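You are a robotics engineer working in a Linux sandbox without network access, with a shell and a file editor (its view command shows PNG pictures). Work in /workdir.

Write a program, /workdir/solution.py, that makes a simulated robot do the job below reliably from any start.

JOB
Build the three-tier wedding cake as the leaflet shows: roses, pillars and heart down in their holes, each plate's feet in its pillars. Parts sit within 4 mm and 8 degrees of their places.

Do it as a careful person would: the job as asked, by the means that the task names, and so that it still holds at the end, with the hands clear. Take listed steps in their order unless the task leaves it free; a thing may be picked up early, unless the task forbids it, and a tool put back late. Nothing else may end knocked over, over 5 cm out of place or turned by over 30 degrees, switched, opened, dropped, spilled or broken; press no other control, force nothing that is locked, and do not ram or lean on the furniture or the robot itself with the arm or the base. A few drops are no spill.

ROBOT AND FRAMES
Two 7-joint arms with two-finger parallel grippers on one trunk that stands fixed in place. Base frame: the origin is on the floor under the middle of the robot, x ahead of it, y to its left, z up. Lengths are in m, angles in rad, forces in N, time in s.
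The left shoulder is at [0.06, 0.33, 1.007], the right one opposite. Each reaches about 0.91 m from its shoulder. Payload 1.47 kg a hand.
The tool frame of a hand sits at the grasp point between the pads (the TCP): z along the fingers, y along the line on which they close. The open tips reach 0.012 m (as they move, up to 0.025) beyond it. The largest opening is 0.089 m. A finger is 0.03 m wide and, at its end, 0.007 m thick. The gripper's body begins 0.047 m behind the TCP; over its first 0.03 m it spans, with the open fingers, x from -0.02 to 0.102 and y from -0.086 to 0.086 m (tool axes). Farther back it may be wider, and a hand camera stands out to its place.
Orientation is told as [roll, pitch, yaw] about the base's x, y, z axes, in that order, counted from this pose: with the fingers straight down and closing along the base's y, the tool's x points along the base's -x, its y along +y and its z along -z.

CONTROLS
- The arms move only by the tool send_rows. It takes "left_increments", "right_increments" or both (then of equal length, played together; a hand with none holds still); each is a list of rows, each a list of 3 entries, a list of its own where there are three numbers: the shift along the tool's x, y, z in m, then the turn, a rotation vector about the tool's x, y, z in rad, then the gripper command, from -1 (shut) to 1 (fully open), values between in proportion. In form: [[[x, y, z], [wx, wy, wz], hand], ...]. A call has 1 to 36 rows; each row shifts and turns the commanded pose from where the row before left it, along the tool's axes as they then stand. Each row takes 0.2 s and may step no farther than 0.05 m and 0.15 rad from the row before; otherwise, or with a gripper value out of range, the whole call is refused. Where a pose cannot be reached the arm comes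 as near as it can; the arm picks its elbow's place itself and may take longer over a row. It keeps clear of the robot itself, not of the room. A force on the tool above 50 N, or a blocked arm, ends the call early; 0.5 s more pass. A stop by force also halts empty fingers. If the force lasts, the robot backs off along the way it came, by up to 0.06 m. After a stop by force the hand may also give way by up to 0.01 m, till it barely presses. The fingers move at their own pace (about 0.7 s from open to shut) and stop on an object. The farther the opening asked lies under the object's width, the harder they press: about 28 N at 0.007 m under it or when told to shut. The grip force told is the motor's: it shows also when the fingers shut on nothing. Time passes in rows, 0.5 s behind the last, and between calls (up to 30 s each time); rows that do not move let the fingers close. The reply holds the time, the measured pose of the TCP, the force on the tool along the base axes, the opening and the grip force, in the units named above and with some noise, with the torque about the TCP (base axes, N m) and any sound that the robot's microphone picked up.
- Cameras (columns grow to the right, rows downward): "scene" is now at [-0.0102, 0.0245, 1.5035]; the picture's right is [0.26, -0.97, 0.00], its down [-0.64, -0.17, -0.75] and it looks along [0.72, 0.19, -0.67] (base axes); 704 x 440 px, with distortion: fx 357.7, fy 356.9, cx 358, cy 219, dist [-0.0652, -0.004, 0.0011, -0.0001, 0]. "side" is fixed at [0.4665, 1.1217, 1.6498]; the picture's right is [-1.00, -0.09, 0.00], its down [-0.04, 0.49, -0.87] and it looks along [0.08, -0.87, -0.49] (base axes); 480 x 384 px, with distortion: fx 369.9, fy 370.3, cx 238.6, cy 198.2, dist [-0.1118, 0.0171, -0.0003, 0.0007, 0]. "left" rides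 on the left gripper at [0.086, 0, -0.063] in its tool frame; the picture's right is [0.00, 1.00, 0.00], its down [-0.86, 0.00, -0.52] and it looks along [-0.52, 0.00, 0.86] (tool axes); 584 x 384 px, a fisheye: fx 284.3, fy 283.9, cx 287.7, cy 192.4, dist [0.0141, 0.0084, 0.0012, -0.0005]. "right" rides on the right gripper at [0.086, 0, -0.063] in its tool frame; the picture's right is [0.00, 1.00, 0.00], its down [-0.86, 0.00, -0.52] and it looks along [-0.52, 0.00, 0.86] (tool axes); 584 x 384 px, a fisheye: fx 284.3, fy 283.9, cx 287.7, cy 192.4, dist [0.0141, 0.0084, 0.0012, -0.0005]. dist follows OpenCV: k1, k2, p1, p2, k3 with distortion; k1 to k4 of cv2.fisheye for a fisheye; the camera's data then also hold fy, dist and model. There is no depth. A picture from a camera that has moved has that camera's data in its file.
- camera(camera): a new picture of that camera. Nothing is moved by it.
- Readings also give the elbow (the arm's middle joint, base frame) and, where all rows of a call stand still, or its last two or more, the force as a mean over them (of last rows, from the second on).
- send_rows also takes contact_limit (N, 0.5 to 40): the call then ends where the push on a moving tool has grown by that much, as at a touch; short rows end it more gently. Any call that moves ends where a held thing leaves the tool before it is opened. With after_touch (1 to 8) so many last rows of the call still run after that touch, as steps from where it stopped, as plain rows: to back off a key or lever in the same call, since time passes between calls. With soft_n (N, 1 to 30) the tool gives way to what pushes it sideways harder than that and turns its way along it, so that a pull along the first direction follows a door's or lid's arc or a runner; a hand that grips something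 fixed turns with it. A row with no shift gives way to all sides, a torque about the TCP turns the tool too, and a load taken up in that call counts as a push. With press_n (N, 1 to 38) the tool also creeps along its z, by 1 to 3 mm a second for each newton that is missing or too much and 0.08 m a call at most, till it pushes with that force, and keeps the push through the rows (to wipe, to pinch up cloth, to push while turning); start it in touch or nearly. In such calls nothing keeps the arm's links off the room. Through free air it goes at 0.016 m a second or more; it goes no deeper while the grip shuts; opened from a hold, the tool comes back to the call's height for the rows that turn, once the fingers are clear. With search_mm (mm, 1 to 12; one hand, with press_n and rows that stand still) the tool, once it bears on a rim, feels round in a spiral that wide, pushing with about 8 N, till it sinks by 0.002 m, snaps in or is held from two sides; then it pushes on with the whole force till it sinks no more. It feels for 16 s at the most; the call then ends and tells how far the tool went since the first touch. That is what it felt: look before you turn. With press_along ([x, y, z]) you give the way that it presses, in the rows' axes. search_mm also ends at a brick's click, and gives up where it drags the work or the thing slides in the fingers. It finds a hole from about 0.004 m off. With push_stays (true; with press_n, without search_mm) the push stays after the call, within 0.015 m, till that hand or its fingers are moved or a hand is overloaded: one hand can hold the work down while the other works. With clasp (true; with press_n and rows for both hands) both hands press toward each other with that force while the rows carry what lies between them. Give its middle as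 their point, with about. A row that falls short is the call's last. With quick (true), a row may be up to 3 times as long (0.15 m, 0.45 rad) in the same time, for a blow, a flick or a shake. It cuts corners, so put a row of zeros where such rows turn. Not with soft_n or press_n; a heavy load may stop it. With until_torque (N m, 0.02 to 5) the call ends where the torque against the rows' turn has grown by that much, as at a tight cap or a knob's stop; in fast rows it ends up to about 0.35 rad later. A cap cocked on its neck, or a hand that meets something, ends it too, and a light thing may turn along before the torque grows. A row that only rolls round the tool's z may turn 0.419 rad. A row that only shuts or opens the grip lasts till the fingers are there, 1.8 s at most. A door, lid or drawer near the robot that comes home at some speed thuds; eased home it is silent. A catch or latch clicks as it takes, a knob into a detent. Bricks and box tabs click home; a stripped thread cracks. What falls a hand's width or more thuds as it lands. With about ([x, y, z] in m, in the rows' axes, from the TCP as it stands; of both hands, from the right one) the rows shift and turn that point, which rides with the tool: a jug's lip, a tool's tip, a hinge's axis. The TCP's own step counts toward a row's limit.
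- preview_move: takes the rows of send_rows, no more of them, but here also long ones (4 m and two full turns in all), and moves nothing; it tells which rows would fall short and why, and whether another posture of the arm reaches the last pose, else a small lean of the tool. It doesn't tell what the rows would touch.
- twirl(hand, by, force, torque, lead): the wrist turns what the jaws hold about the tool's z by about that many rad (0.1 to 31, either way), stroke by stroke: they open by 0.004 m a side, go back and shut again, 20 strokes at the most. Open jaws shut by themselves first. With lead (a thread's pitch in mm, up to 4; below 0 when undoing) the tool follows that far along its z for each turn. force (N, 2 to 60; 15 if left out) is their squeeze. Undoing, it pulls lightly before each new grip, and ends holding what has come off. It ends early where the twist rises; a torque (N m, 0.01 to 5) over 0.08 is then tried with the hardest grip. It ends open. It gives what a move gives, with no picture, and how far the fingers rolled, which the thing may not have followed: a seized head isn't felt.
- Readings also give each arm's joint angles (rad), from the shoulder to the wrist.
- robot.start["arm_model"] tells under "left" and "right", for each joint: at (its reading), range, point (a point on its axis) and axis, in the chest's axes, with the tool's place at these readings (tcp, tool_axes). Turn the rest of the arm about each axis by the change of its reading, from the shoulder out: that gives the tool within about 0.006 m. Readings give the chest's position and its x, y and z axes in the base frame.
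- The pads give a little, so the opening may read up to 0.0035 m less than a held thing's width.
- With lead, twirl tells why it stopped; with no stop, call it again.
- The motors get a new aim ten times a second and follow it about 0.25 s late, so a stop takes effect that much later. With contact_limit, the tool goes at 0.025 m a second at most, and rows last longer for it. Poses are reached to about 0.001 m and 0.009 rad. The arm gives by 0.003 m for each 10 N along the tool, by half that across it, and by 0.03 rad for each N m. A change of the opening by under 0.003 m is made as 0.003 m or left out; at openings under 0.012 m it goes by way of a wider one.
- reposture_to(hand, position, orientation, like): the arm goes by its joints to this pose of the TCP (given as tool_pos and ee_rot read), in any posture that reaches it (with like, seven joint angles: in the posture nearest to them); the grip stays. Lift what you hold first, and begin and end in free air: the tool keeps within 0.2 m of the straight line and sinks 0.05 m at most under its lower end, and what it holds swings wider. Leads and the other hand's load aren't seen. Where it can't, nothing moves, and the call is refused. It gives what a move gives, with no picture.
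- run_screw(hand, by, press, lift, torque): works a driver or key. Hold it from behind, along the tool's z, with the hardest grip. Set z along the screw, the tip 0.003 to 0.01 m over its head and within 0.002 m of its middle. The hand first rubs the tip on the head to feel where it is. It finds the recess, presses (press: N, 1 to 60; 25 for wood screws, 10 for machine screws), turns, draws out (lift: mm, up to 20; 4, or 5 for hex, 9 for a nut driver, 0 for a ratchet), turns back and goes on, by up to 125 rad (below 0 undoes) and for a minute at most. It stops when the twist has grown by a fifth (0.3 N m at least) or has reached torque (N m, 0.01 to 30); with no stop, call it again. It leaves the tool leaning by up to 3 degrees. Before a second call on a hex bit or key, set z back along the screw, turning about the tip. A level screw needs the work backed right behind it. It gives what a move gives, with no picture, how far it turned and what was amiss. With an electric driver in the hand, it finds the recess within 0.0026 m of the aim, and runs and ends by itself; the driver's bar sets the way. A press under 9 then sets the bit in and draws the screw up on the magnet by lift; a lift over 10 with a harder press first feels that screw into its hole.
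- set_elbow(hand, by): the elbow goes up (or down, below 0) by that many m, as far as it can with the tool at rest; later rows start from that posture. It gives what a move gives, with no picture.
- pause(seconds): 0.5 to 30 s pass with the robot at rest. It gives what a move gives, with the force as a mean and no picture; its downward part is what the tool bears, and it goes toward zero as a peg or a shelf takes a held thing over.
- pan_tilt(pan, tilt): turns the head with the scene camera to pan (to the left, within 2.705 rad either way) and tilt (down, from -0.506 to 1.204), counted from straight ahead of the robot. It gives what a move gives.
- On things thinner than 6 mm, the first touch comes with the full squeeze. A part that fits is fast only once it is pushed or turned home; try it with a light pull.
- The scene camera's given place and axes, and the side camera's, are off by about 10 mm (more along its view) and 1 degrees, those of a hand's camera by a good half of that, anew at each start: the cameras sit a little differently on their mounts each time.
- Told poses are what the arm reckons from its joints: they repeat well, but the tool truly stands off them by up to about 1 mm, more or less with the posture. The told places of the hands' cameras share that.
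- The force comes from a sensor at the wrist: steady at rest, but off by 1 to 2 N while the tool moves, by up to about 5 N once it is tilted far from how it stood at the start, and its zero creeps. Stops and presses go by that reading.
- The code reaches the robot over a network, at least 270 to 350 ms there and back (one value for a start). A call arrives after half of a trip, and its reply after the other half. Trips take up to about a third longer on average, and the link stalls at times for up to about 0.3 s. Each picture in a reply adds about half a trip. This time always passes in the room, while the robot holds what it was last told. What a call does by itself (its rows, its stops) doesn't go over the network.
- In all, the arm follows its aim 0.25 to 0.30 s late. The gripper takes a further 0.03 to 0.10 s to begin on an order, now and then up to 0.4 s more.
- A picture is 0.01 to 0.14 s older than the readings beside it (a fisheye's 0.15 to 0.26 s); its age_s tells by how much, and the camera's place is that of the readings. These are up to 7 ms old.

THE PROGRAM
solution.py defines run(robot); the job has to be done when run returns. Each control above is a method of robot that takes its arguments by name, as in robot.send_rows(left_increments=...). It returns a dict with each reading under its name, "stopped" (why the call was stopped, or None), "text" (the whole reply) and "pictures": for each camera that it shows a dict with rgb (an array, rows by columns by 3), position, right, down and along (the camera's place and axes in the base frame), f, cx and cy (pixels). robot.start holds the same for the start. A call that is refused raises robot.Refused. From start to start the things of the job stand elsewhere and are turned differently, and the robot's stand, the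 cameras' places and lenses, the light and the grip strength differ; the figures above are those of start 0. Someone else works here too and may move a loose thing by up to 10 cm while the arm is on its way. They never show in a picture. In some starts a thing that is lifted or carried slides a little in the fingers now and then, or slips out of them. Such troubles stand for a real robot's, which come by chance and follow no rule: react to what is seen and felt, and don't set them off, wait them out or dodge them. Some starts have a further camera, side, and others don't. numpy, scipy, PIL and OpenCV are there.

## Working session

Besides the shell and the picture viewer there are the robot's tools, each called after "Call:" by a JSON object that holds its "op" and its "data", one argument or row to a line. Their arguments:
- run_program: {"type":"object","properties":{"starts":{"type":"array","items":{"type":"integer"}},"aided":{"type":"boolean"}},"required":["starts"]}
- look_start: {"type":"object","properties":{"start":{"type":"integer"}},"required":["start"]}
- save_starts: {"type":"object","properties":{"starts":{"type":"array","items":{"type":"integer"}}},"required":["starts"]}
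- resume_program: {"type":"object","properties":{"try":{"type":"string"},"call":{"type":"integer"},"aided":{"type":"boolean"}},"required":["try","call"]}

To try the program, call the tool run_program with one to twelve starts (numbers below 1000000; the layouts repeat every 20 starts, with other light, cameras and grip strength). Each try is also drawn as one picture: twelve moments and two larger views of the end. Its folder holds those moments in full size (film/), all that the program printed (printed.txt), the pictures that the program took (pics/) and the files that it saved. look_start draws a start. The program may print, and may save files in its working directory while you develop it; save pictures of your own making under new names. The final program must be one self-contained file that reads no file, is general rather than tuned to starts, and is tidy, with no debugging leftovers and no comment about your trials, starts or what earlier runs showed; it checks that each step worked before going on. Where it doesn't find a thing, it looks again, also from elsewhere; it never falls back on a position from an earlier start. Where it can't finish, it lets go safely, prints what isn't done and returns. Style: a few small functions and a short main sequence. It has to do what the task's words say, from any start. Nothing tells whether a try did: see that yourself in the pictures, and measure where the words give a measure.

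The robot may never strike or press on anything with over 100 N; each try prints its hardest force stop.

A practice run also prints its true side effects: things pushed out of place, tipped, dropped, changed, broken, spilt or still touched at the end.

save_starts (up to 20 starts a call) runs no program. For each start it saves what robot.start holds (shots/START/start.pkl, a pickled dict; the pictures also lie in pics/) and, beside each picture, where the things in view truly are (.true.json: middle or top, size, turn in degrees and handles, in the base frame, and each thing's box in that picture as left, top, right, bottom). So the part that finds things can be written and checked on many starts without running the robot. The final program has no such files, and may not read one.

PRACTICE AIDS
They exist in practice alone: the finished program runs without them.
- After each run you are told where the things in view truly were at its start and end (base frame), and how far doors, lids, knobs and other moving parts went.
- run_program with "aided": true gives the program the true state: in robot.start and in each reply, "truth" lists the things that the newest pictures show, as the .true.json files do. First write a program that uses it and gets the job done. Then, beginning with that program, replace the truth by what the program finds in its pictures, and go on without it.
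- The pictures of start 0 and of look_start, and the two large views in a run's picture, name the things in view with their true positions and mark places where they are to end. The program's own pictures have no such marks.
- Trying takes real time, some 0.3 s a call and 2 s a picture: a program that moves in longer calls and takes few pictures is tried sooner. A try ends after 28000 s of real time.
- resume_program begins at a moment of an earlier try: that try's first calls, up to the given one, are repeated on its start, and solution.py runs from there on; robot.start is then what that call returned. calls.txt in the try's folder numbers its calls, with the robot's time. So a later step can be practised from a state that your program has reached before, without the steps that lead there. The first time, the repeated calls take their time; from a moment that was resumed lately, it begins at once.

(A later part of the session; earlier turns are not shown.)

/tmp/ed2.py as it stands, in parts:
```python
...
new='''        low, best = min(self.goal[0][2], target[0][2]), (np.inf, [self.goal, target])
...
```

Call:
{"op": "run_program", "data": {
  "starts": [9,5,3],
  "aided": true
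}}

```text
start 9: the program ran to its end; ended at 1636 s after 959 calls; force stops 0; side effects: none; picture: runs/109_start9/film.png
truly, at the start (base frame, m): bottom cake tier middle [0.782, 0.03, 0.779], turned -91.0 degrees; pink sugar rose middle [0.624, -0.372, 0.762], turned -91.0 degrees; pink sugar rose middle [0.625, -0.312, 0.762], turned -91.0 degrees; pink sugar rose middle [0.626, -0.252, 0.762], turned -91.0 degrees; pink sugar rose middle [0.628, -0.192, 0.762], turned -91.0 degrees; large red sugar rose middle [0.629, -0.132, 0.765], turned -91.0 degrees; long pillar middle [0.691, 0.207, 0.783], turned -91.0 degrees; long pillar middle [0.692, 0.269, 0.783], turned -91.0 degrees; long pillar middle [0.693, 0.331, 0.783], turned -91.0 degrees; long pillar middle [0.695, 0.393, 0.783], turned -91.0 degrees; middle cake tier middle [0.833, 0.294, 0.79], turned -91.0 degrees; small yellow sugar rose middle [0.694, -0.373, 0.76], turned -91.0 degrees; small yellow sugar rose middle [0.695, -0.313, 0.76], turned -91.0 degrees; small yellow sugar rose middle [0.696, -0.253, 0.76], turned -91.0 degrees; small yellow sugar rose middle [0.698, -0.193, 0.76], turned -91.0 degrees; short pillar middle [0.626, 0.208, 0.773], turned -91.0 degrees
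truly, at the end (base frame, m): bottom cake tier middle [0.782, 0.03, 0.779], turned -91.0 degrees; pink sugar rose middle [0.704, 0.032, 0.822], turned -91.0 degrees; pink sugar rose middle [0.781, -0.049, 0.822], turned -92.0 degrees; pink sugar rose middle [0.784, 0.109, 0.822], turned -91.0 degrees; pink sugar rose middle [0.862, 0.029, 0.822], turned -92.0 degrees; large red sugar rose middle [0.783, 0.03, 0.825], turned -91.0 degrees; long pillar middle [0.746, 0.067, 0.843], turned -91.0 degrees; long pillar middle [0.745, -0.007, 0.843], turned -91.0 degrees; long pillar middle [0.82, 0.066, 0.843], turned -91.0 degrees; long pillar middle [0.819, -0.008, 0.843], turned -90.0 degrees; middle cake tier middle [0.783, 0.03, 0.913], turned -90.0 degrees; small yellow sugar rose middle [0.731, 0.03, 0.945], turned -91.0 degrees; small yellow sugar rose middle [0.782, -0.023, 0.945], turned -91.0 degrees; small yellow sugar rose middle [0.784, 0.081, 0.945], turned -89.0 degrees; short pillar middle [0.758, 0.055, 0.958], turned -91.0 degrees; short pillar middle [0.758, 0.004, 0.958], turned -90.0 degrees
   cake moved by [0. 0.] now [782.7  30.1 821.1]
table 0
after pink rose misled by [ 0. 40.]
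Trouble: the long pillar does not stand where it should
   cake moved by [  0.3 -40.1] now [783.   30.  821.1]
after long pillar misled by [-25. -30.]
Trouble: the long pillars are not where they should be
   cake moved by [25. 30.] now [783.   30.  821.1]
after middle tier misled by [  0. -80.]
Trouble: the hole in the middle tier was not found
   cake moved by [ 0. 80.] now [783.   30.  821.1]
after yellow rose misled by [20. 25.]
Trouble: the short pillar does not stand where it should
   cake moved by [-20. -25.] now [783.   30.  821.1]
after short pillar misled by [-30.  45.]
Trouble: the short pillars are not where they should be
   cake moved by [ 30. -45.] now [783.   30.  821.1]
after top tier misled by [ 10. -35.]
Trouble: the hole in the top tier was not found
   cake moved by [-10.  35.] now [783.   30.  821.1]
Trouble: the heart does not stand where it should
   cake moved by [0. 0.] now [783.   30.  821.1]
Trouble: the heart does not stand where it should
   cake moved by [0. 0.] now [783.   30.  821.1]
Trouble: the heart does not stand where it should
   cake moved by [0. 0.] now [783.   30.  821.1]
Trouble: the heart does not stand where it should
   cake moved by [0. 0.] now [783.   30.  821.1]
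Trouble: the heart does not stand where it should
   cake moved by [0. 0.] now [783.   30.  821.1]
Trouble: the heart does not stand where it should
Not in place: 1 x heart

start 5: the program ran to its end; ended at 1262 s after 694 calls; force stops 0; side effects: none; picture: runs/109_start5/film.png
truly, at the start (base frame, m): bottom cake tier middle [0.777, 0.035, 0.779], turned -90.0 degrees; pink sugar rose middle [0.627, -0.37, 0.762], turned -90.0 degrees; pink sugar rose middle [0.627, -0.31, 0.762], turned -90.0 degrees; pink sugar rose middle [0.627, -0.25, 0.762], turned -90.0 degrees; pink sugar rose middle [0.627, -0.19, 0.762], turned -90.0 degrees; large red sugar rose middle [0.627, -0.13, 0.765], turned -90.0 degrees; long pillar middle [0.682, 0.21, 0.783], turned -90.0 degrees; long pillar middle [0.682, 0.272, 0.783], turned -90.0 degrees; long pillar middle [0.682, 0.334, 0.783], turned -90.0 degrees; long pillar middle [0.682, 0.396, 0.783], turned -90.0 degrees; middle cake tier middle [0.822, 0.3, 0.79], turned -90.0 degrees; small yellow sugar rose middle [0.697, -0.37, 0.76], turned -90.0 degrees; small yellow sugar rose middle [0.697, -0.31, 0.76], turned -90.0 degrees; small yellow sugar rose middle [0.697, -0.25, 0.76], turned -90.0 degrees; small yellow sugar rose middle [0.697, -0.19, 0.76], turned -90.0 degrees; short pillar middle [0.617, 0.21, 0.773], turned -90.0 degrees
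truly, at the end (base frame, m): bottom cake tier middle [0.777, 0.035, 0.779], turned -90.0 degrees; pink sugar rose middle [0.698, 0.035, 0.822], turned -90.0 degrees; pink sugar rose middle [0.776, -0.044, 0.822], turned -91.0 degrees; pink sugar rose middle [0.777, 0.114, 0.822], turned -91.0 degrees; pink sugar rose middle [0.857, 0.034, 0.822], turned -90.0 degrees; large red sugar rose middle [0.777, 0.035, 0.825], turned -90.0 degrees; long pillar middle [0.74, 0.072, 0.843], turned -90.0 degrees; long pillar middle [0.741, -0.002, 0.843], turned -90.0 degrees; long pillar middle [0.814, 0.072, 0.843], turned -89.0 degrees; long pillar middle [0.814, -0.002, 0.843], turned -90.0 degrees; middle cake tier middle [0.777, 0.036, 0.913], turned -90.0 degrees; small yellow sugar rose middle [0.726, 0.036, 0.945], turned -91.0 degrees; small yellow sugar rose middle [0.777, -0.016, 0.945], turned -90.0 degrees; small yellow sugar rose middle [0.777, 0.088, 0.945], turned -89.0 degrees; short pillar middle [0.752, 0.061, 0.958], turned -90.0 degrees; short pillar middle [0.752, 0.01, 0.958], turned -89.0 degrees
   cake moved by [0. 0.] now [778.   34.2 821.8]
table 1
after pink rose misled by [-40. -20.]
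Trouble: the long pillar does not stand where it should
   cake moved by [40.  19.8] now [778.   34.  821.8]
after long pillar misled by [ 0. 35.]
Trouble: the long pillars are not where they should be
   cake moved by [  0. -35.] now [778.   34.  821.8]
after middle tier misled by [-15.  20.]
Trouble: the hole in the middle tier was not found
   cake moved by [ 15. -20.] now [778.   34.  821.8]
after yellow rose misled by [-10. -95.]
Trouble: the short pillar does not stand where it should
   cake moved by [10. 95.] now [778.   34.  821.8]
after short pillar misled by [  0. -25.]
Trouble: the short pillars are not where they should be
   cake moved by [ 0. 25.] now [778.   34.  821.8]
after top tier misled by [-45.  30.]
Trouble: the hole in the top tier was not found
   cake moved by [ 45. -30.] now [778.   34.  821.8]
The cake is built.

start 3: the program ran to its end; ended at 1059 s after 597 calls; force stops 0; side effects: none; picture: runs/109_start3/film.png
truly, at the start (base frame, m): bottom cake tier middle [0.776, 0.03, 0.779], turned -92.0 degrees; pink sugar rose middle [0.614, -0.37, 0.762], turned -92.0 degrees; pink sugar rose middle [0.615, -0.31, 0.762], turned -92.0 degrees; pink sugar rose middle [0.617, -0.25, 0.762], turned -92.0 degrees; pink sugar rose middle [0.619, -0.19, 0.762], turned -92.0 degrees; large red sugar rose middle [0.621, -0.13, 0.765], turned -92.0 degrees; long pillar middle [0.686, 0.208, 0.783], turned -92.0 degrees; long pillar middle [0.688, 0.27, 0.783], turned -92.0 degrees; long pillar middle [0.69, 0.332, 0.783], turned -92.0 degrees; long pillar middle [0.692, 0.394, 0.783], turned -92.0 degrees; middle cake tier middle [0.829, 0.294, 0.79], turned -92.0 degrees; small yellow sugar rose middle [0.684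, -0.372, 0.76], turned -92.0 degrees; small yellow sugar rose middle [0.685, -0.312, 0.76], turned -92.0 degrees; small yellow sugar rose middle [0.687, -0.252, 0.76], turned -92.0 degrees; small yellow sugar rose middle [0.689, -0.192, 0.76], turned -92.0 degrees; short pillar middle [0.621, 0.21, 0.773], turned -92.0 degrees
truly, at the end (base frame, m): bottom cake tier middle [0.776, 0.03, 0.779], turned -92.0 degrees; pink sugar rose middle [0.697, 0.033, 0.822], turned -92.0 degrees; pink sugar rose middle [0.774, -0.049, 0.822], turned -93.0 degrees; pink sugar rose middle [0.779, 0.11, 0.822], turned -92.0 degrees; pink sugar rose middle [0.855, 0.028, 0.822], turned -94.0 degrees; large red sugar rose middle [0.776, 0.03, 0.825], turned -91.0 degrees; long pillar middle [0.741, 0.068, 0.843], turned -91.0 degrees; long pillar middle [0.738, -0.005, 0.843], turned -91.0 degrees; long pillar middle [0.814, 0.065, 0.843], turned -91.0 degrees; long pillar middle [0.812, -0.008, 0.843], turned -90.0 degrees; middle cake tier middle [0.776, 0.03, 0.913], turned -92.0 degrees; small yellow sugar rose middle [0.724, 0.033, 0.945], turned -92.0 degrees; small yellow sugar rose middle [0.774, -0.021, 0.945], turned -92.0 degrees; small yellow sugar rose middle [0.778, 0.082, 0.945], turned -92.0 degrees; short pillar middle [0.752, 0.056, 0.958], turned -90.0 degrees; short pillar middle [0.75, 0.006, 0.958], turned -90.0 degrees
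   cake moved by [0. 0.] now [777.4  29.1 820.2]
table 2
after pink rose misled by [ 15. -25.]
Trouble: the long pillar does not stand where it should
   cake moved by [-14.4  24.9] now [778.   29.  820.2]
after long pillar misled by [-8. -8.]
after middle tier misled by [-60.  40.]
Trouble: the yellow rose does not stand where it should
   cake moved by [ 67. -32.] now [777.   29.  820.2]
after yellow rose misled by [ 8. -9.]
Trouble: the hole in the middle tier was not found
   cake moved by [-8.  9.] now [777.   29.  820.2]
after short pillar misled by [20. 90.]
Trouble: the short pillars are not where they should be
   cake moved by [-19. -90.] now [778.   29.  820.2]
after top tier misled by [ 0. 12.]
The cake is built.
```

```bash
cd /workdir && cp solution.py dev/exp_slide.py && cp dev/final_f.py solution.py
```

```text
(no output)
```

```bash
cd /workdir && md5sum solution.py && ls runs/109_start9/pics | grep png | tail -62 | tr '\n' ' ' && python - <<'E'
from PIL import Image
import glob
fs=sorted(glob.glob('/workdir/runs/109_start9/pics/*.png'))
# last 6 rounds: 6 survey + 2 looks each
sel=[fs[-50],fs[-49],fs[-42],fs[-41],fs[-2],fs[-3]]
print([f.split('/')[-1] for f in sel])
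im=Image.new('RGB',(584*3,384*2))
for i,f in enumerate(sel): im.paste(Image.open(f),(584*(i%3),384*(i//3)))
im.save('/workdir/dev/m.png')
E
```

```text
e8fc17a714abec9ec374113f0c7c9348  solution.py
583_left.png 588_left.png 592_left.png 598_left.png 604_left.png 613_left.png 626_left.png 629_left.png 632_left.png 638_right.png 641_right.png 644_right.png 651_left.png 652_right.png 665_left.png 667_left.png 671_left.png 673_left.png 683_right.png 690_right.png 817_left.png 820_left.png 823_left.png 828_right.png 831_right.png 834_right.png 840_right.png 842_right.png 852_left.png 855_left.png 858_left.png 864_right.png 867_right.png 870_right.png 876_right.png 878_right.png 888_left.png 891_left.png 894_left.png 899_right.png 902_right.png 905_right.png 912_right.png 914_right.png 924_left.png 927_left.png 930_left.png 935_right.png 938_right.png 941_right.png 947_right.png 949_right.png 959_left.png 963_left.png 966_left.png 971_right.png 974_right.png 977_right.png 983_right.png 985_right.png 995_left.png 998_left.png ['651_left.png', '652_right.png', '817_left.png', '820_left.png', '995_left.png', '985_right.png']
```

View /workdir/dev/m.png

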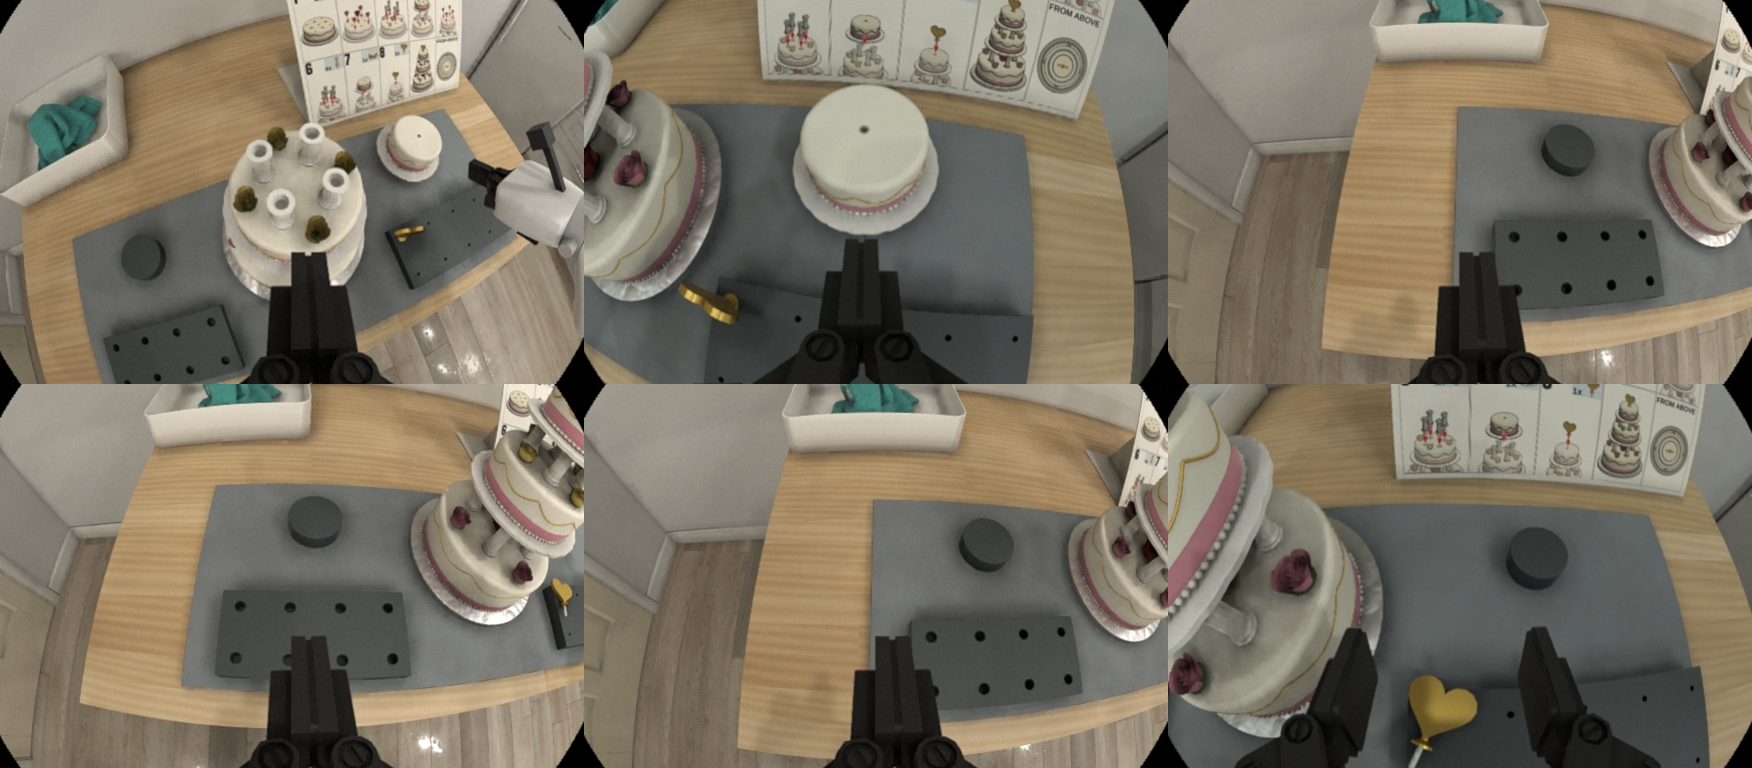

